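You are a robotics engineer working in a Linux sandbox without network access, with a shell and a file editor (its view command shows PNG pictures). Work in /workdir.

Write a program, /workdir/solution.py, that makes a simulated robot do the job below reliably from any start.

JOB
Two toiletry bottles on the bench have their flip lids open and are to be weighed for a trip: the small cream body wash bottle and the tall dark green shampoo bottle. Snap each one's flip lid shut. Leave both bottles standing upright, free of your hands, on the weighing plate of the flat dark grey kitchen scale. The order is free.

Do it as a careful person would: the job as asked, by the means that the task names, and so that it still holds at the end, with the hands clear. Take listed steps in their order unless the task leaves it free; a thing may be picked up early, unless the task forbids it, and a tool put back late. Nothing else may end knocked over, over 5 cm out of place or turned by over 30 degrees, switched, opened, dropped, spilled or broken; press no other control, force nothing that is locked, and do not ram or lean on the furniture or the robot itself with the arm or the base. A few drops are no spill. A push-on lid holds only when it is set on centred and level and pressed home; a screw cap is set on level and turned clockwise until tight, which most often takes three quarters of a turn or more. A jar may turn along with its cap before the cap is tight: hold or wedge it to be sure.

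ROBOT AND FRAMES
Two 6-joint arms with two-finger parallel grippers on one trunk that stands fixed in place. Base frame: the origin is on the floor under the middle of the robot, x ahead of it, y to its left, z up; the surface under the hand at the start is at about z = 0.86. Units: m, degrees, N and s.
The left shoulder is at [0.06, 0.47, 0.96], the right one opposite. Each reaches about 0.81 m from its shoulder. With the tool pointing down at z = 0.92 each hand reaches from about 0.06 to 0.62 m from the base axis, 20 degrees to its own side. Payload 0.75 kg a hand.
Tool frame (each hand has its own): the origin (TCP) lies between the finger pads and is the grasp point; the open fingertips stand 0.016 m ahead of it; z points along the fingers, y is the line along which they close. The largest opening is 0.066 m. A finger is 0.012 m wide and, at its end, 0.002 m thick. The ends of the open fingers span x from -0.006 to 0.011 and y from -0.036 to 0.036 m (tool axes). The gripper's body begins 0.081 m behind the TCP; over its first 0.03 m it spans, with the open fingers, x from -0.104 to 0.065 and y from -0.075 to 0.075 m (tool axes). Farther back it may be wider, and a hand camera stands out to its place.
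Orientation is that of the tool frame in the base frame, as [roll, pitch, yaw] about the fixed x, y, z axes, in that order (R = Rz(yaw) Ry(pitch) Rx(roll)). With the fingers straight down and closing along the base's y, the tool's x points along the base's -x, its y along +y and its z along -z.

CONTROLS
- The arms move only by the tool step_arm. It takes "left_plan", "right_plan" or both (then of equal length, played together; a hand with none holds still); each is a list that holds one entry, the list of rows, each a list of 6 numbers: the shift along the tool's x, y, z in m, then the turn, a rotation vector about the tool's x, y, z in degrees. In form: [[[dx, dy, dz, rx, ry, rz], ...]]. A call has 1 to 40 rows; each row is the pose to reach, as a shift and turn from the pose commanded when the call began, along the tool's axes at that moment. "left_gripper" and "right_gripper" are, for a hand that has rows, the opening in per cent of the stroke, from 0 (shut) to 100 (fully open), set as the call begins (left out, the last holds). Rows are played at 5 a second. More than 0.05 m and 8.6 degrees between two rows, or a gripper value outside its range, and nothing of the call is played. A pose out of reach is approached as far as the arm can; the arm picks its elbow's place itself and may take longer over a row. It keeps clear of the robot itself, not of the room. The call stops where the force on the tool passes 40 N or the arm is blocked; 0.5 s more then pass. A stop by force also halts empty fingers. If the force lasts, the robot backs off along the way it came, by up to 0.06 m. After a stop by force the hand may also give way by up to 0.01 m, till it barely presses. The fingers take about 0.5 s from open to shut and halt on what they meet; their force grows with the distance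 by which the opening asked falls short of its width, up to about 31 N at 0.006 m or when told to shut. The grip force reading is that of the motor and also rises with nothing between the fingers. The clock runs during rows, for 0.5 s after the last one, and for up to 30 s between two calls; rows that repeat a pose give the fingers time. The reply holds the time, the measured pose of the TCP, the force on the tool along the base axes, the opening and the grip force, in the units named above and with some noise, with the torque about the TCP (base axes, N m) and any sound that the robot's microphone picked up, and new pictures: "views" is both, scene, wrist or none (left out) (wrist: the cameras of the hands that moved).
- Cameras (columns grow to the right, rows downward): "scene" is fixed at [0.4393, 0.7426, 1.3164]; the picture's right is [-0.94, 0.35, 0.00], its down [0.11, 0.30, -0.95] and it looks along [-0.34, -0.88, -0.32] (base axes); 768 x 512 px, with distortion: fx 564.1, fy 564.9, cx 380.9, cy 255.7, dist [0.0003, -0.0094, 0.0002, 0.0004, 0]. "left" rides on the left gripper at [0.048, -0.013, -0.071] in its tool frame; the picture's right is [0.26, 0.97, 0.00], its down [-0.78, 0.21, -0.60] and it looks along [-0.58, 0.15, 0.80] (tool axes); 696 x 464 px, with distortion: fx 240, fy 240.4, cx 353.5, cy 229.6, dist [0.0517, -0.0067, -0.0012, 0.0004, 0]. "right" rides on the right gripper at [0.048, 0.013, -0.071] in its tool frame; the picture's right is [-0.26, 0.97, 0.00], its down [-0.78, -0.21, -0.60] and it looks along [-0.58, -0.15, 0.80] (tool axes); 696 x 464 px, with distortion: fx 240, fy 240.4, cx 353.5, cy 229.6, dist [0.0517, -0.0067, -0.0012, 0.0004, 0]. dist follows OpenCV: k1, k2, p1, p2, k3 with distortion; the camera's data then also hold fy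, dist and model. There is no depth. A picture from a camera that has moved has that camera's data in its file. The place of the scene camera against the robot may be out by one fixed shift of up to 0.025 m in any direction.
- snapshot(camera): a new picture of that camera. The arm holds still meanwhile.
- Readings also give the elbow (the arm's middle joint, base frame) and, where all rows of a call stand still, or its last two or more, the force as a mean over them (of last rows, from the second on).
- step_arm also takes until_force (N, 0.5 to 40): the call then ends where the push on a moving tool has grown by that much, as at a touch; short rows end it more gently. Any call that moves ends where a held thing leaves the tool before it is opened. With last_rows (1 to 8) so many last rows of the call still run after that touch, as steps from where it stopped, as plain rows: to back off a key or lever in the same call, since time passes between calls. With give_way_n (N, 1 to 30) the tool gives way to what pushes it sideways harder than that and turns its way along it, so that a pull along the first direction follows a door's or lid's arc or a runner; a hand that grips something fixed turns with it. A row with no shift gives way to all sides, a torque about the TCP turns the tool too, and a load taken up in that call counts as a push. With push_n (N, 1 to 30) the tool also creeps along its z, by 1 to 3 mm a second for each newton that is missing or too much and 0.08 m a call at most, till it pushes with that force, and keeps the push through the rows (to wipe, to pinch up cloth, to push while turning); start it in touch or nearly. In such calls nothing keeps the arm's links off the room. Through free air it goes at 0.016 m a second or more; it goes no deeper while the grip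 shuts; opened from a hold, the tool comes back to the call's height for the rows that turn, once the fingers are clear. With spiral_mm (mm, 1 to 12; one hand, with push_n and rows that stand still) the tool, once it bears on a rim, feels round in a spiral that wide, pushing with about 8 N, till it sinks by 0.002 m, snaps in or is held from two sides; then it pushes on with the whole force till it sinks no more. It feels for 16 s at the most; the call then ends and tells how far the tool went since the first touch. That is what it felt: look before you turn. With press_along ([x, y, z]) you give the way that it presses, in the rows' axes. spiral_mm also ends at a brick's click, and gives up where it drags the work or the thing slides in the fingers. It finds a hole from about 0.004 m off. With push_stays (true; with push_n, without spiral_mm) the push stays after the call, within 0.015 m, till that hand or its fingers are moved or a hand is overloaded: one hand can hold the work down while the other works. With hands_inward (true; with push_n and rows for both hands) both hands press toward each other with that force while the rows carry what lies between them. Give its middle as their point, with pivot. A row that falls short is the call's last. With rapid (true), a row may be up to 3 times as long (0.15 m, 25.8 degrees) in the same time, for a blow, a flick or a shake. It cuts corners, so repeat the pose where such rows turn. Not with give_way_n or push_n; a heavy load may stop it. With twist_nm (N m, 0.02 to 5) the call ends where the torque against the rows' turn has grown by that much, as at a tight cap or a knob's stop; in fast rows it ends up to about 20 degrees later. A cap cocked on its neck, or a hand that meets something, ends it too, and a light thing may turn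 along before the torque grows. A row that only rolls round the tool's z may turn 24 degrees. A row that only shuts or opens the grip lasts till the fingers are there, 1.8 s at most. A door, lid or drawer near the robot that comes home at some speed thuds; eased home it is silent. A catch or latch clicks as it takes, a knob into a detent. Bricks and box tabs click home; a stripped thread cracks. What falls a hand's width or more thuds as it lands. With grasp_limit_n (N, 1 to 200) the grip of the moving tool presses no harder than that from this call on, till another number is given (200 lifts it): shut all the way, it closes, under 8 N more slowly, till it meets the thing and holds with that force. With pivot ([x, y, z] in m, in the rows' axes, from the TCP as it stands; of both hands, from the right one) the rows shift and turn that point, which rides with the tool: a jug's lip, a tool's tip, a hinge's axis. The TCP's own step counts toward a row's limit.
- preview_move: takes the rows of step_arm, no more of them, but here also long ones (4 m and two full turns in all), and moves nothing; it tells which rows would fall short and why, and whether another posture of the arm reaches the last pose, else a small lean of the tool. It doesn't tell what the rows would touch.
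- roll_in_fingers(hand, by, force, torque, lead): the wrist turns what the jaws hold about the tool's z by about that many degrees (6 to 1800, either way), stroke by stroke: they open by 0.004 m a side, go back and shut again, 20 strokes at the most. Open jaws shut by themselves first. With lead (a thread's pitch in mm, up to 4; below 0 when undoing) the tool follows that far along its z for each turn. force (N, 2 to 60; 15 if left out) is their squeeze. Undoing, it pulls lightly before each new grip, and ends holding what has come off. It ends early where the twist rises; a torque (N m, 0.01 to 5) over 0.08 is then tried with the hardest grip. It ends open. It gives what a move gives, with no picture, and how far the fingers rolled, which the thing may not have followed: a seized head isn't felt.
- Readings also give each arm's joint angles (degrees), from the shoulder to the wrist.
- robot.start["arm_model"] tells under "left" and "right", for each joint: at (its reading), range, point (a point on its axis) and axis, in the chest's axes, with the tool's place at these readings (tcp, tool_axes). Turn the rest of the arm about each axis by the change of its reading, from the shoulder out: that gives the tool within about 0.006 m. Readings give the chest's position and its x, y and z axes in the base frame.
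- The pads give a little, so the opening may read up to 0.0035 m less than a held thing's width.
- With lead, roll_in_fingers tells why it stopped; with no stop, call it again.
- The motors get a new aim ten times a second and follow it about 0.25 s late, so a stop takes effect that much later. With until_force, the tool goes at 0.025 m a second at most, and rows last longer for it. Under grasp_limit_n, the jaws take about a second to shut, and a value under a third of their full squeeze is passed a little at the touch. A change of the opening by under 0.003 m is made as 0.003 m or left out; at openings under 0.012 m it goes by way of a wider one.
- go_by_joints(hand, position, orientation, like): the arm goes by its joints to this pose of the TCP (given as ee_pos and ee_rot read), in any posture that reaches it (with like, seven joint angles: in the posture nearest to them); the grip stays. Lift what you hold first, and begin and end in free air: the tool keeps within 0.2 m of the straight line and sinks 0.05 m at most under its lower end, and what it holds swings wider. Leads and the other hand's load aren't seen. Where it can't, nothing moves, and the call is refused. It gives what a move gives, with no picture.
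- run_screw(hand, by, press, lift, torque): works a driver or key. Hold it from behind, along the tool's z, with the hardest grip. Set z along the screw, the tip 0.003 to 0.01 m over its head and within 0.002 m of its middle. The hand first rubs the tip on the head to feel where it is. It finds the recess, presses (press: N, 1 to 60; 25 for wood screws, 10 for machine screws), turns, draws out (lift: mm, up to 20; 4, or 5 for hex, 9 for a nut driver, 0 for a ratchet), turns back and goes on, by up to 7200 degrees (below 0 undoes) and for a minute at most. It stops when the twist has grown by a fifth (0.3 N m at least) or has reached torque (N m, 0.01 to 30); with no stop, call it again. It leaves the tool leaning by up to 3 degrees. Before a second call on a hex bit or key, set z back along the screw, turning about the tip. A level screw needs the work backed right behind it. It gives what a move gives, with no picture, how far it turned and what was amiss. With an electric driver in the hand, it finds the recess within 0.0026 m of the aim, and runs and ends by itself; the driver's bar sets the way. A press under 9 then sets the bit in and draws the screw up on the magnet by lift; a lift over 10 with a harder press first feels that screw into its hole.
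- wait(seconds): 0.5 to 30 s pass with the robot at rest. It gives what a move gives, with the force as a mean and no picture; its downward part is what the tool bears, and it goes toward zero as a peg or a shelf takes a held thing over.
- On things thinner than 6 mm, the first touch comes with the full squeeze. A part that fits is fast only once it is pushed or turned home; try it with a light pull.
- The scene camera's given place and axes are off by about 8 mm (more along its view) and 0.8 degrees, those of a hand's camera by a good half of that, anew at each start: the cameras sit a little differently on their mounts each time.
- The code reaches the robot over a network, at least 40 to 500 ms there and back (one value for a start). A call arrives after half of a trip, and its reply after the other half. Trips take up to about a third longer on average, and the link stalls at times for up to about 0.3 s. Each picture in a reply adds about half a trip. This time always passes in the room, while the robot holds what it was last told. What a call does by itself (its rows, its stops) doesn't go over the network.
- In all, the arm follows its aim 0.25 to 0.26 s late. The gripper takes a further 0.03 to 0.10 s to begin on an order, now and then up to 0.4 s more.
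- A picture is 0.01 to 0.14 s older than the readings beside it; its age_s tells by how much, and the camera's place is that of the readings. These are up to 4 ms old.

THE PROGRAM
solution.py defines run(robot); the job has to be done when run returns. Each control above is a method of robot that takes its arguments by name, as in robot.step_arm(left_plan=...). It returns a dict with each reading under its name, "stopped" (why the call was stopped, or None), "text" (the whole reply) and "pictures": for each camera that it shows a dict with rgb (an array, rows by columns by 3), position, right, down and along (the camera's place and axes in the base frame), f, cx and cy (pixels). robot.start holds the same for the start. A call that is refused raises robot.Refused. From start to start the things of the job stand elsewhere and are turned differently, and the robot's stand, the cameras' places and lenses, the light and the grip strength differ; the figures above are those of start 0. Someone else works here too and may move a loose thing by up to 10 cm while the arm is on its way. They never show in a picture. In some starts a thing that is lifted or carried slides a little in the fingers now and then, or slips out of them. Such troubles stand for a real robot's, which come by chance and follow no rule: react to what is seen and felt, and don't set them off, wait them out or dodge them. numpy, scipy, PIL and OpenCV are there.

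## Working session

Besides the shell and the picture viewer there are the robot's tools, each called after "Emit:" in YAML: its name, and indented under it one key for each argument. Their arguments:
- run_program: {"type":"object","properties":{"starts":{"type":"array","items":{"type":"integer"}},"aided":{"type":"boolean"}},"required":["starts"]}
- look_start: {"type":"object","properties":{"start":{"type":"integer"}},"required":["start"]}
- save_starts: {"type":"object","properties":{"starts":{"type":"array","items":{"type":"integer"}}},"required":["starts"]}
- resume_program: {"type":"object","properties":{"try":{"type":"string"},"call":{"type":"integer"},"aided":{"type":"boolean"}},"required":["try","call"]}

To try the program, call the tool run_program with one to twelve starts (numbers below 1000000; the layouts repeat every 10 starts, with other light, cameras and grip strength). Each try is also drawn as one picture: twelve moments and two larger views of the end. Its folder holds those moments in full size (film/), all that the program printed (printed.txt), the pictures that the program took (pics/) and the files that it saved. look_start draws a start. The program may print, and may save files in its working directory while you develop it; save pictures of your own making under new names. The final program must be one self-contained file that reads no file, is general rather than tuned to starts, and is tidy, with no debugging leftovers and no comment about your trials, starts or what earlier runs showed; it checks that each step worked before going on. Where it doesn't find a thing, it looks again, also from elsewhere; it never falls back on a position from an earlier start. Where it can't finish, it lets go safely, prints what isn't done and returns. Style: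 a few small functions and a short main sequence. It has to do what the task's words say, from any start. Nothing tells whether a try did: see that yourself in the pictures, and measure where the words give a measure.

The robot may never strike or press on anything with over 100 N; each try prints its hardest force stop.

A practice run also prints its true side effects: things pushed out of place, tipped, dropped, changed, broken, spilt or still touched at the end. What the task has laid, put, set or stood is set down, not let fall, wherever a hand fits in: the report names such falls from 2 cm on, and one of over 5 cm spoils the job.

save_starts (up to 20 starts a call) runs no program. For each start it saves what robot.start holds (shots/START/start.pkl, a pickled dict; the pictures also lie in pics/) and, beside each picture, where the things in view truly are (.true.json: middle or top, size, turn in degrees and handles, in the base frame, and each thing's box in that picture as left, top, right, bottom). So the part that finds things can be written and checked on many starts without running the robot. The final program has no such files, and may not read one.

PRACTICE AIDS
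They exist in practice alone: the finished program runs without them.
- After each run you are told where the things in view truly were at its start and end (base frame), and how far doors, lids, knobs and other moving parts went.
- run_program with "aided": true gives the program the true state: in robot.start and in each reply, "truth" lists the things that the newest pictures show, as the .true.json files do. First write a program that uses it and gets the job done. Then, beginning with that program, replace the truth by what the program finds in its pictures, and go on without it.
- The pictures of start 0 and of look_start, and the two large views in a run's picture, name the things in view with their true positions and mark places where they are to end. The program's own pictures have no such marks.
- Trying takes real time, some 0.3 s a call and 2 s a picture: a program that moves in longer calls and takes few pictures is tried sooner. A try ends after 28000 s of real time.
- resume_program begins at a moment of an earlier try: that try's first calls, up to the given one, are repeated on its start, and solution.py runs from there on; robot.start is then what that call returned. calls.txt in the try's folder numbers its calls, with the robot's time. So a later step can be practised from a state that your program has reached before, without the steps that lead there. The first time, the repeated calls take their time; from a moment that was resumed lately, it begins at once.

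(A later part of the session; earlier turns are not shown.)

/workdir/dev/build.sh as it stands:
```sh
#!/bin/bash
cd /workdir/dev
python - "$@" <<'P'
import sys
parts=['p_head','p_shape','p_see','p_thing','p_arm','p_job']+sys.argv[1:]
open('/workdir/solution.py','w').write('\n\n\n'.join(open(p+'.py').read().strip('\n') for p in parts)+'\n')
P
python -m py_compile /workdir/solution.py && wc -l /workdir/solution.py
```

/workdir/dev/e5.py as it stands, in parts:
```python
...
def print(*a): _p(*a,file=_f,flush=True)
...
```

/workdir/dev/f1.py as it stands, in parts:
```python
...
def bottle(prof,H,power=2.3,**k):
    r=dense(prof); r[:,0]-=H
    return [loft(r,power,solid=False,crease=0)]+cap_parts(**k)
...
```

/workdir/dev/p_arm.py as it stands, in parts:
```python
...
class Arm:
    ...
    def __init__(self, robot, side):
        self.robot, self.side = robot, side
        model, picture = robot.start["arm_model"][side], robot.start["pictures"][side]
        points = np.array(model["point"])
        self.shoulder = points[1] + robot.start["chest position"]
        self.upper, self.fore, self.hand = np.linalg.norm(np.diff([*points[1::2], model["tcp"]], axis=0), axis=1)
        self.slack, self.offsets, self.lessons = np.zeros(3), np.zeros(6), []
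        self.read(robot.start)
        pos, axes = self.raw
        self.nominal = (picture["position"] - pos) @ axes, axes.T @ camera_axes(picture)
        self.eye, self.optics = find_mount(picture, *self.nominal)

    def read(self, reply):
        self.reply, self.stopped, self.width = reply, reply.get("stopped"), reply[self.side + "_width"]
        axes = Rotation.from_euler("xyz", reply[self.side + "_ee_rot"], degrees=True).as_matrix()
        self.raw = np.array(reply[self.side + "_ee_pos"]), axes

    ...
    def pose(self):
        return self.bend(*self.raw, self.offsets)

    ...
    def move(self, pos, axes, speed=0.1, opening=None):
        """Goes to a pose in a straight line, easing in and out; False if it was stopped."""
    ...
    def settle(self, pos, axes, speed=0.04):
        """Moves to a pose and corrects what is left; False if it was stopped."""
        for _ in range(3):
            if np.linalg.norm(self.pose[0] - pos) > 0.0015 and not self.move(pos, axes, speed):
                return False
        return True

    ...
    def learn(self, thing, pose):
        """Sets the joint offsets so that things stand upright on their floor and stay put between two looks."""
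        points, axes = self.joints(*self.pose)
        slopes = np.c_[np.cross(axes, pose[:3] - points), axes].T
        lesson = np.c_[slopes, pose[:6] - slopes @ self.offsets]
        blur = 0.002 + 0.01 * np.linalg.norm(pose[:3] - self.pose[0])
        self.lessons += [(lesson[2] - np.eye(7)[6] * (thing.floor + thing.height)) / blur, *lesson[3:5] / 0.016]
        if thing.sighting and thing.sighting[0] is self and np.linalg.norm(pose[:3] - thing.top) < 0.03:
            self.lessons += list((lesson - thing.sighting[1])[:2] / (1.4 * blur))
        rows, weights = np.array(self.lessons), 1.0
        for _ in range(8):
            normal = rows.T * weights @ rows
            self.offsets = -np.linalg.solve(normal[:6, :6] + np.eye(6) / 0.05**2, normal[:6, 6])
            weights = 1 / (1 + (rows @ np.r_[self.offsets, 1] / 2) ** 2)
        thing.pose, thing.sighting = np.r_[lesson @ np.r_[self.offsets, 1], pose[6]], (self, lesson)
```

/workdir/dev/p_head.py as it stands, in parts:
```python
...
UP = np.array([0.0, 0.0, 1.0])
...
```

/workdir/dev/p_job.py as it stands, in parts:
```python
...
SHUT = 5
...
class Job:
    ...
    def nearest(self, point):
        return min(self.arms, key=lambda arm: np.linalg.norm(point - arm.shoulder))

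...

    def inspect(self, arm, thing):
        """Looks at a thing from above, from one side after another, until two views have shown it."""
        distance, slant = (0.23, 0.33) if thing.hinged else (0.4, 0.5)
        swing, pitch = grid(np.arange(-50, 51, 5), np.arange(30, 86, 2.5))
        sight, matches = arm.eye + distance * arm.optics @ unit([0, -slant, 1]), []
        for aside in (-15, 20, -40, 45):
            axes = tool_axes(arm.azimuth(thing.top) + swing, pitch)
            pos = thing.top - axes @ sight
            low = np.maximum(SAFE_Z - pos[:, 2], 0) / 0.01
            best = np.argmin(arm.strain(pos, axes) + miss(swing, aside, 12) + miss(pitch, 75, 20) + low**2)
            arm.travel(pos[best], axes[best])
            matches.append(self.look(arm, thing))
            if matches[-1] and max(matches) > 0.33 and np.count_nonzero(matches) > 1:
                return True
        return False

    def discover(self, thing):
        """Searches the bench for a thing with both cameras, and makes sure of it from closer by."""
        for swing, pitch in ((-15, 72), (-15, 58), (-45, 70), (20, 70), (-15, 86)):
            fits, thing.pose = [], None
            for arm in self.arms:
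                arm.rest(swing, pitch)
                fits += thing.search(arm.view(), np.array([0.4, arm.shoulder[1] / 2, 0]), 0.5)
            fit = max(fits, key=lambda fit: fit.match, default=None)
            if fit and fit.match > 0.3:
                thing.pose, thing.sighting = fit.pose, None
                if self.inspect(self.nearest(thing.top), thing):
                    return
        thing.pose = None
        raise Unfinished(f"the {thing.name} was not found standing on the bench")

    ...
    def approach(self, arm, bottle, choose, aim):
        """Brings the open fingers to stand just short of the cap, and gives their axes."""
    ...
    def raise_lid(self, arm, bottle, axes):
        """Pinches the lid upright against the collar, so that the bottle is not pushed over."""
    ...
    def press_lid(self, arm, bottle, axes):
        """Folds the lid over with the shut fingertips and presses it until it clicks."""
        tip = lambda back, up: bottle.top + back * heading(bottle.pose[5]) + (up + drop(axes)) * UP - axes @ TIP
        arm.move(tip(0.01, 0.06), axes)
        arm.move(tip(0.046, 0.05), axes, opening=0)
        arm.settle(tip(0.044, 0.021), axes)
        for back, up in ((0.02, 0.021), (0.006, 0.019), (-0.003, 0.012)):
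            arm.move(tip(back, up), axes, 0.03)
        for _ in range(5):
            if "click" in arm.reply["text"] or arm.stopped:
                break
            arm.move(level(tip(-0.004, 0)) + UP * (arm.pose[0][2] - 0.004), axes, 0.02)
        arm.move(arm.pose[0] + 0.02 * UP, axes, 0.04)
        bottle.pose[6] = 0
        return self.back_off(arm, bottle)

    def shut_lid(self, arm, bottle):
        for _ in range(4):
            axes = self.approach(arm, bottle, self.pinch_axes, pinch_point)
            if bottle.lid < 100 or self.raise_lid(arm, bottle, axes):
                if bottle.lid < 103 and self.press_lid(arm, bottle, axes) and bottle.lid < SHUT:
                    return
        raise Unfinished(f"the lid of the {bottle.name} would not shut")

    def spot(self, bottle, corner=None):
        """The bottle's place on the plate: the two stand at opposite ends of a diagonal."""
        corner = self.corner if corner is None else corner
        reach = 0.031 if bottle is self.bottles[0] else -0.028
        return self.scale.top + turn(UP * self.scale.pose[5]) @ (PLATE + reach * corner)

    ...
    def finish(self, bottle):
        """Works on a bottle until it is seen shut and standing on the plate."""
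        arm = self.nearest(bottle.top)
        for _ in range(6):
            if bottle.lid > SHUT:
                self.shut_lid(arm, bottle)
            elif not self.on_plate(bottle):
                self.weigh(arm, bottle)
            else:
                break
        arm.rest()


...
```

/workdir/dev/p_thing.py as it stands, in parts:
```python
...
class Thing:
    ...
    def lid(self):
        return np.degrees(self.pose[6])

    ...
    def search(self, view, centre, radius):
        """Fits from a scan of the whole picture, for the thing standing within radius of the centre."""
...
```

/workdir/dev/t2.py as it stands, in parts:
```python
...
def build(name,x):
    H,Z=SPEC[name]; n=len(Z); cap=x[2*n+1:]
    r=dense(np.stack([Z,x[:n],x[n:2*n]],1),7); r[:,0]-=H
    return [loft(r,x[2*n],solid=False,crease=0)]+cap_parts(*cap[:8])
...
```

```bash
cd /workdir; cut -c1-230 runs/009_start10/log.txt | sed 's/, /,/g' | head -175; tail -1 runs/009_start10/log.txt
```

```text
> discover body wash
  mv l 3.0 [0.27,0.27,1.28] err [1.2,-1.5,-3.7] 0.8 w 0.066 F [3.0,-2.0,-4.0] 
  search 0 body wash (np.float64(0.4),'[0.3119,0.3055,0.9837] tilt [-0.8,1.1] yaw 106 lid 79.1')
  mv r 10.5 [0.27,-0.27,1.28] err [0.8,1.4,-1.4] 0.4 w 0.066 F [-6.0,-10.0,-20.0] 
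  search 1 body wash (np.float64(0.16),'[0.478,-0.2377,1.0203] tilt [1.3,2.0] yaw 243 lid 117.4')
  > inspect body wash
    mv l 16.8 [0.281,0.326,1.13] err [-0.3,1.7,0.4] 0.1 w 0.066 F [8.0,-7.0,9.0] 
    LOOK 2 l body wash 0.51 [0.324,0.3142,0.9873] tilt [-0.1,0.2] yaw 107 lid 109.4 | T [0.32,0.31] [0.86,0.987] tilt 0 yaw 105 lid 110.0 off [-0.0,0.1,0.3,1.4,-0.9,0.1]
    mv l 20.5 [0.275,0.314,1.13] err [-0.1,-1.5,0.3] 0.5 w 0.066 F [9.0,-6.0,9.0] 
    LOOK 3 l body wash 0.51 [0.3236,0.3154,0.9872] tilt [-0.3,0.1] yaw 107 lid 109.6 | T [0.32,0.31] [0.86,0.987] tilt 0 yaw 105 lid 110.0 off [0.0,0.0,0.3,1.6,-0.7,0.6]
> discover shampoo
  mv l 24.6 [0.27,0.27,1.28] err [0.7,-0.7,-0.4] 0.8 w 0.066 F [-6.0,8.0,-18.0] 
  search 4 shampoo (np.float64(0.51),'[0.3478,-0.0666,1.0606] tilt [-5.0,-1.6] yaw 290 lid 117.3')
  search 5 shampoo (np.float64(0.39),'[0.3317,-0.0951,1.0469] tilt [-4.9,-0.8] yaw 293 lid 112.0')
  > inspect shampoo
    mv r 35.0 [0.299,-0.106,1.192] err [-0.2,-2.0,-0.9] 0.3 w 0.066 F [-4.0,-6.0,-4.0] 
    LOOK 6 r shampoo 0.4 [0.3348,-0.0637,1.0576] tilt [-0.4,-0.1] yaw 291 lid 111.3 | T [0.327,-0.074] [0.86,1.057] tilt 0 yaw 288 lid 110.0 off [-0.0,0.1,-0.7,2.6,-2.3,1.1]
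    mv r 38.9 [0.319,-0.124,1.189] err [0.6,1.6,-0.1] 0.6 w 0.066 F [-10.0,-10.0,-12.0] 
    LOOK 7 r shampoo 0.38 [0.3341,-0.0734,1.0583] tilt [0.5,-1.0] yaw 289 lid 108.0 | T [0.327,-0.074] [0.86,1.057] tilt 0 yaw 288 lid 110.0 off [-0.2,0.0,-0.5,1.9,-1.2,3.2]
> discover scale
  search 8 scale (np.float64(0.48),'[0.3634,0.0921,0.8757] tilt [-0.3,0.8] yaw 93 lid 110.0')
  mv r 44.7 [0.27,-0.27,1.28] err [-0.5,-1.6,-0.5] 0.8 w 0.066 F [2.0,0.0,-10.0] 
  search 9 scale (np.float64(0.36),'[0.3661,0.0845,0.8719] tilt [-0.4,1.1] yaw 90 lid 110.0')
  > inspect scale
    mv l 49.4 [0.314,0.184,1.181] err [-1.7,2.3,-1.9] 0.8 w 0.066 F [-2.0,1.0,4.0] 
    LOOK 10 l scale 0.55 [0.3542,0.0972,0.873] tilt [-0.3,0.3] yaw 92 lid 110.0 | T [0.35,0.09] yaw 90 off [0.0,-1.2,1.2,1.7,-0.5,1.2]
    mv l 52.5 [0.262,0.145,1.178] err [0.8,-1.2,2.0] 0.9 w 0.066 F [-6.0,13.0,-13.0] 
    LOOK 11 l scale 0.57 [0.3581,0.099,0.877] tilt [-0.3,0.4] yaw 92 lid 110.0 | T [0.35,0.09] yaw 90 off [0.1,-1.1,1.1,1.8,-0.5,1.5]
mv l 56.2 [0.27,0.27,1.28] err [-1.0,-0.3,1.1] 0.4 w 0.066 F [-1.0,1.0,-10.0] 
> finish body wash
  > shut_lid body wash
    > approach body wash
      axes swing,pitch,roll [55.0,50.0,15.0] lean 10.0 hinge rel 82 strain 0.0
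      mv l 59.7 [0.253,0.292,1.13] err [-1.7,2.5,-1.5] 0.9 w 0.066 F [1.0,-0.0,6.0] 
      mv l 61.5 [0.273,0.301,1.071] err [0.4,-0.9,-0.4] 0.5 w 0.066 F [-2.0,-1.0,7.0] 
      LOOK 12 l body wash 0.46 [0.323,0.3163,0.9884] tilt [-0.5,0.4] yaw 104 lid 111.1 | T [0.32,0.31] [0.86,0.987] tilt 0 yaw 105 lid 110.0 off [0.1,-0.9,1.0,1.6,-0.8,2.9]
      mv l 64.8 [0.289,0.31,1.034] err [0.5,-0.3,0.1] 0.3 w 0.066 F [-1.0,-3.0,7.0] T [0.32,0.31] [0.86,0.987] tilt 0 yaw 105 lid 110.0
      LOOK 13 l body wash 0.46 [0.3224,0.3165,0.9876] tilt [-0.2,0.2] yaw 104 lid 109.9 | T [0.32,0.31] [0.86,0.987] tilt 0 yaw 105 lid 110.0 off [0.1,-0.9,1.1,1.6,-0.9,3.0]
      LOOK 14 l body wash 0.46 [0.3222,0.3164,0.9875] tilt [-0.2,0.1] yaw 104 lid 109.9 | T [0.32,0.31] [0.86,0.987] tilt 0 yaw 105 lid 110.0 off [0.1,-0.9,1.2,1.6,-0.9,3.0]
    > raise_lid body wash
      mv l 68.1 [0.305,0.318,1.012] err [0.3,0.2,0.2] 0.3 w 0.066 F [-1.0,-1.0,7.0] T [0.32,0.31] [0.86,0.987] tilt 0 yaw 105 lid 110.0
      LOOK 15 l body wash 0.45 [0.3224,0.3168,0.9872] tilt [-0.2,0.2] yaw 104 lid 109.8 | T [0.32,0.31] [0.86,0.987] tilt 0 yaw 105 lid 110.0 off [0.1,-0.9,1.2,1.7,-0.9,3.1]
      mv l 70.6 [0.318,0.324,0.994] err [0.5,0.2,0.4] 0.4 w 0.066 F [-2.0,-2.0,8.0] T [0.32,0.31] [0.86,0.987] tilt 0 yaw 105 lid 110.0
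      LOOK 16 l body wash 0.44 [0.3221,0.3168,0.987] tilt [-0.1,-0.1] yaw 104 lid 109.7 | T [0.32,0.31] [0.86,0.987] tilt 0 yaw 105 lid 110.0 off [0.1,-0.9,1.2,1.7,-0.9,3.1]
      mv l 72.3 [0.318,0.322,0.994] err [1.6,0.0,-0.7] 0.4 w 0.0559 F [-5.0,9.0,-2.0] T [0.32,0.31] [0.86,0.987] tilt 0 yaw 105 lid 109.7
      mv l 73.4 [0.319,0.319,0.993] err [0.1,-2.2,1.5] 0.6 w 0.046 F [-4.0,11.0,-4.0] T [0.32,0.309] [0.86,0.987] tilt 0 yaw 105 lid 59.1
      mv l 74.3 [0.319,0.317,0.993] err [-0.1,-0.6,1.9] 0.3 w 0.039 F [-7.0,7.0,0.0] T [0.32,0.309] [0.86,0.987] tilt 1 yaw 105 lid 58.9
      !! left 75.6 stopped in row 2 (left hand): the held thing left the tool; the commanded pose is now the measured one ['heard: click','stopped in row 2 (left hand): the held thing left the tool; the commanded pose is now the 
      mv l 75.6 [0.319,0.317,0.993] err [0.9,-0.3,2.1] 0.3 w 0.0325 F [0.0,1.0,-1.0] T [0.32,0.312] [0.86,0.987] tilt 1 yaw 105 lid 0.2
      > back_off body wash
        grip 0.066 0.0655 0.1 T [0.32,0.312] [0.86,0.987] tilt 0 yaw 105 lid -0.0
        mv l 80.2 [0.288,0.302,1.042] err [-0.6,-0.5,2.2] 0.8 w 0.0655 F [3.0,-1.0,-8.0] T [0.32,0.312] [0.86,0.987] tilt 0 yaw 105 lid -0.0
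        LOOK 17 l body wash 0.42 [0.3214,0.318,0.9883] tilt [-0.1,-0.1] yaw 105 lid 0.0 | T [0.32,0.312] [0.86,0.987] tilt 0 yaw 105 lid -0.0 off [0.1,-0.9,1.2,1.6,-0.9,3.2]
    > press_lid body wash
      mv l 82.5 [0.311,0.323,1.066] err [-0.9,0.7,0.2] 0.1 w 0.0655 F [-1.0,-2.0,-6.0] 
      mv l 83.9 [0.302,0.358,1.056] err [0.6,0.2,-0.8] 0.3 w 0.0 F [4.0,-10.0,5.0] T [0.32,0.312] [0.86,0.987] tilt 0 yaw 105 lid -0.0
      mv l 85.9 [0.302,0.356,1.027] err [-0.3,-0.0,-0.1] 0.5 w 0.0 F [0.0,0.0,7.0] T [0.32,0.312] [0.86,0.987] tilt 0 yaw 105 lid -0.0
      mv l 88.1 [0.308,0.333,1.027] err [1.0,-0.9,0.8] 0.4 w 0.0 F [-3.0,9.0,-5.0] T [0.32,0.312] [0.86,0.987] tilt 0 yaw 105 lid -0.0
      mv l 89.8 [0.312,0.319,1.025] err [-0.6,-0.7,0.2] 0.3 w 0.0 F [-3.0,10.0,-5.0] T [0.32,0.312] [0.86,0.987] tilt 0 yaw 105 lid -0.0
      mv l 91.2 [0.314,0.311,1.018] err [-0.3,1.4,-0.1] 0.5 w 0.0 F [-5.0,8.0,-2.0] T [0.32,0.312] [0.86,0.987] tilt 0 yaw 105 lid -0.0
      mv l 92.3 [0.314,0.31,1.014] err [1.2,-0.3,-0.4] 0.3 w 0.0 F [1.0,-3.0,10.0] T [0.32,0.311] [0.86,0.988] tilt 1 yaw 105 lid -0.0
      mv l 93.5 [0.314,0.31,1.01] err [1.1,-0.8,3.6] 0.9 w 0.0 F [-0.0,-4.0,13.0] T [0.32,0.311] [0.86,0.988] tilt 1 yaw 105 lid -0.0
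      mv l 94.7 [0.314,0.31,1.009] err [1.2,-0.3,3.7] 0.8 w 0.0 F [-6.0,-0.0,14.0] T [0.32,0.311] [0.86,0.988] tilt 1 yaw 105 lid -0.0
      mv l 95.9 [0.314,0.31,1.009] err [1.1,-0.4,3.9] 0.9 w 0.0 F [-4.0,-5.0,21.0] T [0.32,0.311] [0.86,0.987] tilt 1 yaw 105 lid -0.0
      mv l 97.1 [0.314,0.31,1.009] err [1.4,0.2,3.8] 0.6 w 0.0 F [-8.0,-1.0,24.0] T [0.321,0.311] [0.86,0.987] tilt 0 yaw 105 lid -0.0
      mv l 99.0 [0.316,0.31,1.033] err [-3.2,0.6,-11.4] 2.6 w 0.0 F [-2.0,2.0,-7.0] T [0.32,0.312] [0.86,0.987] tilt 0 yaw 105 lid -0.0
      > back_off body wash
        grip 0.066 0.0658 0.0 T [0.32,0.312] [0.86,0.987] tilt 0 yaw 105 lid -0.0
        mv l 103.8 [0.282,0.295,1.071] err [0.6,0.4,-3.7] 0.6 w 0.0658 F [2.0,-0.0,-9.0] T [0.32,0.312] [0.86,0.987] tilt 0 yaw 105 lid -0.0
        LOOK 18 l body wash 0.44 [0.322,0.3183,0.9889] tilt [-0.5,0.5] yaw 105 lid 0.0 | T [0.32,0.312] [0.86,0.987] tilt 0 yaw 105 lid -0.0 off [0.1,-0.9,1.3,1.7,-1.0,3.2]
  > weigh body wash
    > inspect scale
      mv l 106.5 [0.263,0.286,1.13] err [-0.8,-0.7,-1.5] 0.4 w 0.0658 F [-1.0,8.0,-9.0] 
      mv l 111.9 [0.309,0.191,1.182] err [2.4,0.5,0.1] 1.0 w 0.0658 F [-12.0,9.0,-13.0] 
      LOOK 19 l scale 0.55 [0.3558,0.0958,0.8717] tilt [-0.2,-0.1] yaw 90 lid 110.0 | T [0.35,0.09] yaw 90 off [0.2,-1.2,1.5,1.7,-1.0,3.2]
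      mv l 115.1 [0.263,0.144,1.177] err [-1.5,0.5,1.5] 1.0 w 0.0658 F [-6.0,13.0,-12.0] 
      LOOK 20 l scale 0.56 [0.3582,0.0969,0.876] tilt [-0.1,0.0] yaw 90 lid 110.0 | T [0.35,0.09] yaw 90 off [0.2,-1.2,1.5,1.7,-1.0,3.3]
    > approach body wash
      axes swing,pitch,roll [-28.0,48.0,0.0] lean 0.0 hinge rel 162 strain 0.0
      mv l 120.3 [0.277,0.389,1.13] err [-1.5,2.7,-1.9] 1.2 w 0.0658 F [0.0,-3.0,3.0] 
      mv l 122.3 [0.291,0.368,1.065] err [-1.5,-1.3,-0.7] 0.5 w 0.0658 F [-0.0,3.0,8.0] 
      LOOK 21 l body wash 0.45 [0.3186,0.3181,0.9858] tilt [-0.0,-0.5] yaw 104 lid 0.0 | T [0.32,0.312] [0.86,0.987] tilt 0 yaw 105 lid -0.0 off [0.2,-0.8,1.1,1.6,-0.9,3.2]
      mv l 125.6 [0.298,0.351,1.024] err [0.5,0.1,-0.5] 0.3 w 0.0658 F [0.0,3.0,7.0] T [0.32,0.312] [0.86,0.987] tilt 0 yaw 105 lid -0.0
      LOOK 22 l body wash 0.46 [0.3193,0.3174,0.9856] tilt [-0.2,-0.7] yaw 104 lid 0.0 | T [0.32,0.312] [0.86,0.987] tilt 0 yaw 105 lid -0.0 off [0.2,-0.6,0.9,1.5,-0.8,3.1]
      LOOK 23 l body wash 0.46 [0.3196,0.3173,0.9859] tilt [-0.2,-0.5] yaw 104 lid 0.0 | T [0.32,0.312] [0.86,0.987] tilt 0 yaw 105 lid -0.0 off [0.2,-0.5,0.8,1.5,-0.8,3.0]
    mv l 129.1 [0.309,0.334,1.004] err [0.5,-0.1,2.2] 0.2 w 0.0658 F [-0.0,3.0,7.0] T [0.32,0.312] [0.86,0.987] tilt 0 yaw 105 lid -0.0
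    mv l 130.1 [0.309,0.334,1.004] err [-0.7,-0.0,-0.6] 0.2 w 0.0658 F [1.0,3.0,7.0] T [0.32,0.312] [0.86,0.987] tilt 0 yaw 105 lid -0.0
    LOOK 24 l body wash 0.44 [0.3202,0.3163,0.9859] tilt [-0.2,-0.6] yaw 104 lid 0.0 | T [0.32,0.312] [0.86,0.987] tilt 0 yaw 105 lid -0.0 off [0.2,-0.4,0.7,1.5,-0.7,3.0]
    mv l 132.6 [0.318,0.32,0.988] err [0.1,0.4,0.1] 0.1 w 0.0658 F [-2.0,4.0,5.0] T [0.32,0.312] [0.86,0.987] tilt 0 yaw 105 lid -0.0
    LOOK 25 l body wash 0.42 [0.321,0.3154,0.9857] tilt [0.2,-0.4] yaw 104 lid 0.3 | T [0.32,0.312] [0.86,0.987] tilt 0 yaw 105 lid -0.0 off [0.2,-0.4,0.6,1.5,-0.7,2.9]
    grip 0 0.0298 32.2 T [0.32,0.311] [0.86,0.987] tilt 0 yaw 105 lid -0.0
    > transfer body wash
      LOOK 26 r scale 0.46 [0.3723,0.088,0.8747] tilt [-0.0,0.2] yaw 88 lid 110.0 | T [0.35,0.09] yaw 90 off [-0.2,0.3,-0.8,1.8,-1.5,3.8]
      mv l 137.6 [0.318,0.32,1.021] err [1.6,0.3,-0.6] 0.7 w 0.0298 F [2.0,-2.0,-10.0] T [0.322,0.311] [0.893,1.02] tilt 0 yaw 105 lid -0.0
      HAND 27 [0.3218,0.3165,1.0192] tilt [-0.6,-0.7] yaw 104 lid 0.0 rel [2.1,-4.0,-1.0] | T [0.322,0.311] [0.893,1.02] tilt 0 yaw 105 lid -0.0
      mv l 144.6 [0.386,0.114,1.02] err [-0.5,0.6,1.5] 0.3 w 0.0298 F [-8.0,10.0,-6.0] T [0.385,0.105] [0.891,1.02] tilt 1 yaw 115 lid -0.0
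      LOOK 28 r scale 0.39 [0.3718,0.0885,0.8758] tilt [-0.0,-0.2] yaw 88 lid 110.0 | T [0.35,0.09] yaw 90 off [-0.2,0.4,-1.0,1.8,-1.4,4.0]
      HAND 29 [0.3886,0.1108,1.0204] tilt [-0.2,-0.2] yaw 111 lid 0.0 rel [2.4,-3.2,-0.9] | T [0.385,0.105] [0.891,1.02] tilt 1 yaw 115 lid -0.0
      mv l 146.7 [0.387,0.113,1.013] err [-0.9,-0.0,-0.7] 0.7 w 0.0298 F [1.0,1.0,5.0] T [0.384,0.105] [0.882,1.01] tilt 2 yaw 116 lid -0.0
      mv l 148.1 [0.387,0.113,1.007] err [-0.8,0.7,1.4] 0.1 w 0.0298 F [-2.0,-0.0,6.0] T [0.384,0.106] [0.878,1.007] tilt 2 yaw 115 lid -0.0
      mv l 149.5 [0.387,0.113,1.001] err [1.4,-1.4,6.8] 1.0 w 0.0298 F [-2.0,0.0,9.0] T [0.387,0.103] [0.878,1.006] tilt 2 yaw 115 lid -0.0
    > back_off body wash
      grip 0.066 0.0658 0.0 T [0.385,0.104] [0.878,1.005] tilt 0 yaw 114 lid -0.0
      mv l 154.1 [0.364,0.139,1.048] err [1.7,1.0,-0.7] 0.4 w 0.0658 F [10.0,-9.0,0.0] T [0.385,0.104] [0.878,1.005] tilt 0 yaw 114 lid -0.0
      LOOK 30 l body wash 0.45 [0.3888,0.1105,1.0064] tilt [-0.6,-0.7] yaw 113 lid 0.0 | T [0.385,0.104] [0.878,1.005] tilt 0 yaw 114 lid -0.0 off [0.2,-0.3,0.5,1.5,-0.6,2.9]
  mv l 157.3 [0.344,0.163,1.13] err [0.3,-0.0,0.3] 0.2 w 0.0658 F [2.0,-1.0,-9.0] 
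  mv l 161.2 [0.27,0.27,1.28] err [-0.4,-1.3,0.5] 0.7 w 0.0658 F [-6.0,8.0,-18.0] 
> finish shampoo
  > shut_lid shampoo
    > approach shampoo
      axes swing,pitch,roll [-45.0,50.0,-15.0] lean 10.0 hinge rel -82 strain 0.0
      mv r 165.9 [0.284,-0.091,1.142] err [-0.0,0.0,-11.0] 1.7 w 0.066 F [-0.0,-0.0,6.0] 
      mv r 166.9 [0.284,-0.091,1.142] err [0.4,1.1,-0.5] 0.1 w 0.066 F [1.0,1.0,-6.0] 
      LOOK 31 r shampoo 0.39 [0.3343,-0.0667,1.0583] tilt [-0.2,-0.7] yaw 288 lid 111.3 | T [0.327,-0.074] [0.86,1.057] tilt 0 yaw 288 lid 110.0 off [-0.2,0.2,-0.5,2.7,-1.9,3.0]
      mv r 170.3 [0.303,-0.081,1.104] err [-0.3,-0.7,0.9] 0.1 w 0.066 F [-0.0,2.0,7.0] T [0.327,-0.074] [0.86,1.057] tilt 0 yaw 288 lid 110.0
      LOOK 32 r shampoo 0.51 [0.3338,-0.0665,1.0577] tilt [0.1,-0.3] yaw 288 lid 109.9 | T [0.327,-0.074] [0.86,1.057] tilt 0 yaw 288 lid 110.0 off [-0.2,0.3,-0.5,2.9,-2.0,2.7]
      mv r 172.0 [0.303,-0.081,1.103] err [0.1,-0.3,-1.1] 0.1 w 0.066 F [-0.0,2.0,6.0] T [0.327,-0.074] [0.86,1.057] tilt 0 yaw 288 lid 110.0
      LOOK 33 r shampoo 0.5 [0.3331,-0.0662,1.0573] tilt [0.0,-0.3] yaw 288 lid 110.1 | T [0.327,-0.074] [0.86,1.057] tilt 0 yaw 288 lid 110.0 off [-0.2,0.3,-0.5,3.0,-2.0,2.7]
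    > raise_lid shampoo
      mv r 174.8 [0.32,-0.077,1.081] err [-0.1,0.6,0.3] 0.2 w 0.066 F [-1.0,2.0,7.0] T [0.327,-0.074] [0.86,1.057] tilt 0 yaw 288 lid 110.0
      LOOK 34 r shampoo 0.46 [0.3333,-0.0658,1.0573] tilt [0.1,-0.3] yaw 288 lid 109.7 | T [0.327,-0.074] [0.86,1.057] tilt 0 yaw 288 lid 110.0 off [-0.2,0.3,-0.6,3.0,-2.0,2.6]
      mv r 177.3 [0.334,-0.074,1.064] err [-0.5,-1.2,-0.3] 0.5 w 0.066 F [-1.0,1.0,5.0] T [0.327,-0.074] [0.86,1.057] tilt 0 yaw 288 lid 110.0
      LOOK 35 r shampoo 0.5 [0.3332,-0.0658,1.0569] tilt [0.1,-0.0] yaw 288 lid 109.3 | T [0.327,-0.074] [0.86,1.057] tilt 0 yaw 288 lid 110.0 off [-0.2,0.3,-0.6,3.0,-2.0,2.5]
      mv r 179.0 [0.333,-0.072,1.064] err [0.9,-0.2,-1.1] 0.4 w 0.0559 F [-5.0,-15.0,-5.0] T [0.327,-0.074] [0.86,1.057] tilt 0 yaw 288 lid 110.0
      mv r 180.0 [0.332,-0.07,1.063] err [-0.6,0.6,-0.2] 0.5 w 0.046 F [-4.0,-14.0,-5.0] T [0.327,-0.073] [0.86,1.057] tilt 0 yaw 288 lid 61.4
      mv r 181.0 [0.331,-0.068,1.063] err [-0.7,0.7,1.5] 0.4 w 0.0382 F [-5.0,-16.0,-1.0] T [0.327,-0.074] [0.86,1.057] tilt 0 yaw 289 lid 51.8
      !! right 182.3 stopped in row 2 (right hand): the held thing left the tool; the commanded pose is now the measured one ['heard: click','stopped in row 2 (right hand): the held thing left the tool; the commanded pose is now 
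      mv r 182.3 [0.331,-0.068,1.063] err [-0.8,1.0,1.8] 0.2 w 0.0325 F [-2.0,-6.0,-5.0] T [0.327,-0.075] [0.86,1.058] tilt 1 yaw 288 lid 0.0
      > back_off shampoo
        grip 0.066 0.0655 0.0 T [0.327,-0.073] [0.86,1.057] tilt 0 yaw 288 lid 0.0
        mv r 186.9 [0.296,-0.073,1.112] err [0.8,-1.4,6.4] 1.0 w 0.0655 F [1.0,0.0,-8.0] T [0.327,-0.073] [0.86,1.057] tilt 0 yaw 288 lid 0.0
        LOOK 36 r shampoo 0.36 [0.3317,-0.0652,1.0578] tilt [-0.1,-0.6] yaw 287 lid 0.0 | T [0.327,-0.073] [0.86,1.057] tilt 0 yaw 288 lid 0.0 off [-0.2,0.3,-0.6,3.1,-2.0,2.5]
    > press_lid shampoo
      mv r 189.0 [0.325,-0.076,1.135] err [-0.8,-1.3,-1.3] 0.3 w 0.0655 F [-6.0,-15.0,-10.0] 
      mv r 190.4 [0.336,-0.11,1.125] err [-0.5,-0.5,-0.3] 0.6 w 0.0 F [6.0,17.0,7.0] T [0.327,-0.073] [0.86,1.057] tilt 0 yaw 288 lid 0.0
      mv r 192.4 [0.335,-0.108,1.096] err [-0.8,-0.6,1.3] 0.3 w 0.0 F [4.0,10.0,7.0] T [0.327,-0.073] [0.86,1.057] tilt 0 yaw 288 lid 0.0
      mv r 193.5 [0.335,-0.108,1.096] err [-0.1,0.2,-0.8] 0.4 w 0.0 F [1.0,-2.0,2.0] T [0.327,-0.073] [0.86,1.057] tilt 0 yaw 288 lid 0.0
      mv r 195.7 [0.328,-0.085,1.096] err [0.9,2.0,0.7] 0.1 w 0.0 F [-4.0,-16.0,-7.0] T [0.327,-0.073] [0.86,1.057] tilt 0 yaw 288 lid 0.0
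      mv r 197.3 [0.324,-0.072,1.094] err [0.4,-0.5,0.1] 0.4 w 0.0 F [-4.0,-16.0,-7.0] T [0.327,-0.073] [0.86,1.057] tilt 0 yaw 288 lid 0.0
      mv r 198.9 [0.322,-0.063,1.087] err [-0.6,-0.2,-1.1] 0.3 w 0.0 F [-5.0,-15.0,-6.0] T [0.327,-0.073] [0.86,1.057] tilt 0 yaw 288 lid 0.0
      mv r 200.1 [0.321,-0.062,1.082] err [-0.6,-0.8,0.4] 0.3 w 0.0 F [1.0,2.0,7.0] T [0.327,-0.073] [0.86,1.057] tilt 0 yaw 288 lid -0.0
      mv r 201.3 [0.321,-0.062,1.079] err [0.1,0.6,3.9] 0.5 w 0.0 F [-0.0,3.0,10.0] T [0.328,-0.073] [0.86,1.058] tilt 1 yaw 288 lid -0.0
      mv r 202.5 [0.321,-0.062,1.079] err [2.3,1.0,4.4] 1.3 w 0.0 F [2.0,12.0,18.0] T [0.329,-0.072] [0.86,1.058] tilt 1 yaw 288 lid -0.0
      mv r 203.7 [0.321,-0.062,1.079] err [0.4,0.1,3.5] 0.9 w 0.0 F [-3.0,-0.0,12.0] T [0.328,-0.073] [0.86,1.057] tilt 0 yaw 288 lid -0.0
      mv r 204.9 [0.321,-0.062,1.079] err [-0.3,-0.9,4.0] 0.6 w 0.0 F [-6.0,-14.0,5.0] T [0.327,-0.073] [0.86,1.057] tilt 0 yaw 288 lid -0.0
      mv r 206.7 [0.321,-0.063,1.103] err [-0.1,0.7,-15.9] 2.0 w 0.0 F [-5.0,-15.0,-8.0] T [0.327,-0.073] [0.86,1.057] tilt 0 yaw 288 lid -0.0
      > back_off shampoo
        grip 0.066 0.0658 0.0 T [0.327,-0.073] [0.86,1.057] tilt 0 yaw 288 lid -0.0
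        mv r 211.5 [0.287,-0.068,1.136] err [-0.6,1.4,-0.8] 0.6 w 0.0658 F [1.0,0.0,-9.0] T [0.327,-0.073] [0.86,1.057] tilt 0 yaw 288 lid -0.0
        LOOK 37 r shampoo 0.42 [0.3313,-0.0648,1.0577] tilt [-0.4,-0.2] yaw 284 lid 0.1 | T [0.327,-0.073] [0.86,1.057] tilt 0 yaw 288 lid -0.0 off [-0.2,0.4,-0.7,3.1,-2.0,2.6]
  > weigh shampoo
    > inspect scale
      mv r 214.7 [0.257,-0.016,1.158] err [1.5,-0.8,0.9] 1.1 w 0.0658 F [-7.0,-19.0,-14.0] 
      LOOK 38 r scale 0.5 [0.3542,0.0995,0.8731] tilt [0.4,-0.2] yaw 91 lid 110.0 | T [0.35,0.09] yaw 90 off [-0.2,0.2,-0.4,3.2,-2.0,2.6]
      mv r 217.9 [0.337,-0.051,1.155] err [-0.9,-0.4,0.0] 0.3 w 0.0658 F [-14.0,-17.0,-15.0] 
      LOOK 39 r scale 0.52 [0.3519,0.1001,0.8733] tilt [0.8,-0.2] yaw 91 lid 110.0 | T [0.35,0.09] yaw 90 off [-0.2,0.0,-0.2,3.1,-2.0,2.7]
    > approach shampoo
      axes swing,pitch,roll [13.0,45.0,-0.0] lean 0.0 hinge rel -144 strain 0.0
      mv r 220.4 [0.309,-0.122,1.131] err [-2.2,-3.2,-4.3] 0.9 w 0.0658 F [9.0,11.0,6.0] 
      LOOK 40 r shampoo 0.49 [0.3319,-0.0645,1.0566] tilt [0.7,-0.3] yaw 290 lid 1.2 | T [0.327,-0.073] [0.86,1.057] tilt 0 yaw 288 lid -0.0 off [-0.3,0.0,-0.2,3.1,-2.0,2.8]
      mv r 223.8 [0.317,-0.102,1.093] err [-2.1,-1.4,1.5] 0.5 w 0.0658 F [1.0,-0.0,8.0] T [0.327,-0.073] [0.86,1.057] tilt 0 yaw 288 lid -0.0
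      mv r 224.8 [0.317,-0.102,1.093] err [-0.2,1.6,0.4] 0.5 w 0.0658 F [-9.0,-10.0,-6.0] T [0.327,-0.073] [0.86,1.057] tilt 0 yaw 288 lid -0.0
      mv r 225.8 [0.317,-0.102,1.093] err [0.2,0.8,-0.3] 0.1 w 0.0658 F [4.0,6.0,-2.0] T [0.327,-0.073] [0.86,1.057] tilt 0 yaw 288 lid -0.0
      LOOK 41 r shampoo 0.5 [0.3323,-0.0649,1.057] tilt [0.7,0.0] yaw 290 lid 0.9 | T [0.327,-0.073] [0.86,1.057] tilt 0 yaw 288 lid -0.0 off [-0.3,0.1,-0.3,3.0,-1.9,2.8]
      mv r 227.5 [0.318,-0.103,1.094] err [-0.5,-2.5,-0.1] 0.2 w 0.0658 F [10.0,12.0,2.0] T [0.327,-0.073] [0.86,1.057] tilt 0 yaw 288 lid -0.0
      mv r 228.5 [0.318,-0.103,1.094] err [0.4,-0.9,0.0] 0.1 w 0.0658 F [-10.0,-10.0,-6.0] T [0.327,-0.073] [0.86,1.057] tilt 0 yaw 288 lid -0.0
      LOOK 42 r shampoo 0.5 [0.3322,-0.065,1.0569] tilt [0.7,-0.0] yaw 290 lid 1.1 | T [0.327,-0.073] [0.86,1.057] tilt 0 yaw 288 lid -0.0 off [-0.3,0.1,-0.3,3.0,-1.8,2.9]
    mv r 231.2 [0.325,-0.084,1.074] err [-2.6,-0.6,2.5] 0.4 w 0.0658 F [-3.0,-5.0,2.0] T [0.327,-0.073] [0.86,1.057] tilt 0 yaw 288 lid -0.0
    mv r 232.2 [0.325,-0.084,1.074] err [0.8,-0.6,-0.8] 0.2 w 0.0658 F [-4.0,-5.0,2.0] T [0.327,-0.073] [0.86,1.057] tilt 0 yaw 288 lid -0.0
    LOOK 43 r shampoo 0.52 [0.3322,-0.0652,1.057] tilt [0.2,0.1] yaw 292 lid 0.5 | T [0.327,-0.073] [0.86,1.057] tilt 0 yaw 288 lid -0.0 off [-0.3,0.1,-0.4,3.0,-1.8,2.9]
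    mv r 234.8 [0.33,-0.07,1.058] err [-2.3,-2.4,-2.7] 0.5 w 0.0658 F [-8.0,-10.0,-3.0] T [0.327,-0.073] [0.86,1.057] tilt 0 yaw 288 lid -0.0
    mv r 235.8 [0.33,-0.07,1.058] err [0.2,1.3,0.9] 0.1 w 0.0658 F [-9.0,-12.0,-7.0] T [0.327,-0.073] [0.86,1.057] tilt 0 yaw 288 lid -0.0
    mv r 236.9 [0.33,-0.07,1.058] err [0.7,-0.6,-0.8] 0.2 w 0.0658 F [8.0,12.0,3.0] T [0.327,-0.073] [0.86,1.057] tilt 0 yaw 288 lid -0.0
    LOOK 44 r shampoo 0.49 [0.3322,-0.065,1.0568] tilt [0.5,-0.2] yaw 291 lid 0.2 | T [0.327,-0.073] [0.86,1.057] tilt 0 yaw 288 lid -0.0 off [-0.3,0.2,-0.4,3.0,-1.8,2.9]
    grip 0 0.0301 32.9 T [0.328,-0.074] [0.86,1.057] tilt 0 yaw 288 lid -0.0
END real 204 cpu 35
```

```bash
cd /workdir/dev; python - <<'E'
s=open('p_arm.py').read()
s=s.replace('''        self.slack, self.offsets, self.lessons = np.zeros(3), np.zeros(6), []
''','''        self.slack, self.offsets, self.lessons, self.clicked = np.zeros(3), np.zeros(6), [], False
''')
s=s.replace('''        self.reply, self.stopped, self.width = reply, reply.get("stopped"), reply[self.side + "_width"]
''','''        self.reply, self.stopped, self.width = reply, reply.get("stopped"), reply[self.side + "_width"]
        self.clicked |= "click" in reply.get("text", "")
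''')
open('p_arm.py','w').write(s)
s=open('p_job.py').read()
s=s.replace('''            if "click" in arm.reply["text"] or arm.stopped:''','''            if arm.clicked or arm.stopped:''')
s=s.replace('''        arm.move(arm.pose[0] + 0.02 * UP, axes, 0.04)
''','''        arm.settle(tip(-0.004, 0.025), axes)
''')
a=s.index('    def shut_lid'); b=s.index('    def spot')
s=s[:a]+'''    def shut_lid(self, arm, bottle):
        """One try at shutting the lid."""
        axes, arm.clicked = self.approach(arm, bottle, self.pinch_axes, pinch_point), False
        if bottle.lid < 100 or self.raise_lid(arm, bottle, axes):
            if bottle.lid < 103 and not (arm.clicked and bottle.lid < SHUT):
                arm.clicked = False
                self.press_lid(arm, bottle, axes)

'''+s[b:]
s=s.replace('''    def inspect(self, arm, thing):''','''    def inspect(self, arm, thing, sure=0.0):''').replace('max(matches) > 0.33','max(matches) > sure').replace('self.inspect(self.nearest(thing.top), thing)','self.inspect(self.nearest(thing.top), thing, sure=0.33)')
s=s.replace('''            if bottle.lid > SHUT:
''','''            if bottle.lid > SHUT or not bottle.sighting:
''') if 0 else s
s=s.replace('for _ in range(6):\n            if bottle.lid','for _ in range(8):\n            if bottle.lid')
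open('p_job.py','w').write(s)
E
./build.sh p_log; cat > summ2.py <<'E'
import sys,glob,re
for n in sys.argv[1:]:
  for d in sorted(glob.glob(f'/workdir/runs/{int(n):03d}_*'),key=lambda d:int(d.split('start')[1])):
    try: L=[l.strip() for l in open(d+'/log.txt')]
    except Exception as e: print(d,'no log'); continue
    steps=' '.join(l.split()[1][:5] for l in L if l.startswith('>') and l.split()[1] not in ('back_off','inspect','finish','shut_lid'))
    looks=[(float(re.search(r' (\d\.?\d*) \[',l).group(1)),l.split()[1]) for l in L if l.startswith('LOOK')]
    tilt=[int(x) for l in L for x in re.findall(r'\] tilt (\d+) yaw',l)]
    print(d.split('/')[-1],steps,'| low',sorted(looks)[:2],'maxtilt',max(tilt,default=None),L[-1])
    for l in L:
        if l.startswith('!!') and 'click' not in l: print('    ',l[:110])
        if 'Error' in l: print('    ',l)
    p=open(d+'/printed.txt').read().strip()
    if p: print('    PRINTED',p[:300])
E
```

```text
834 /workdir/solution.py
```

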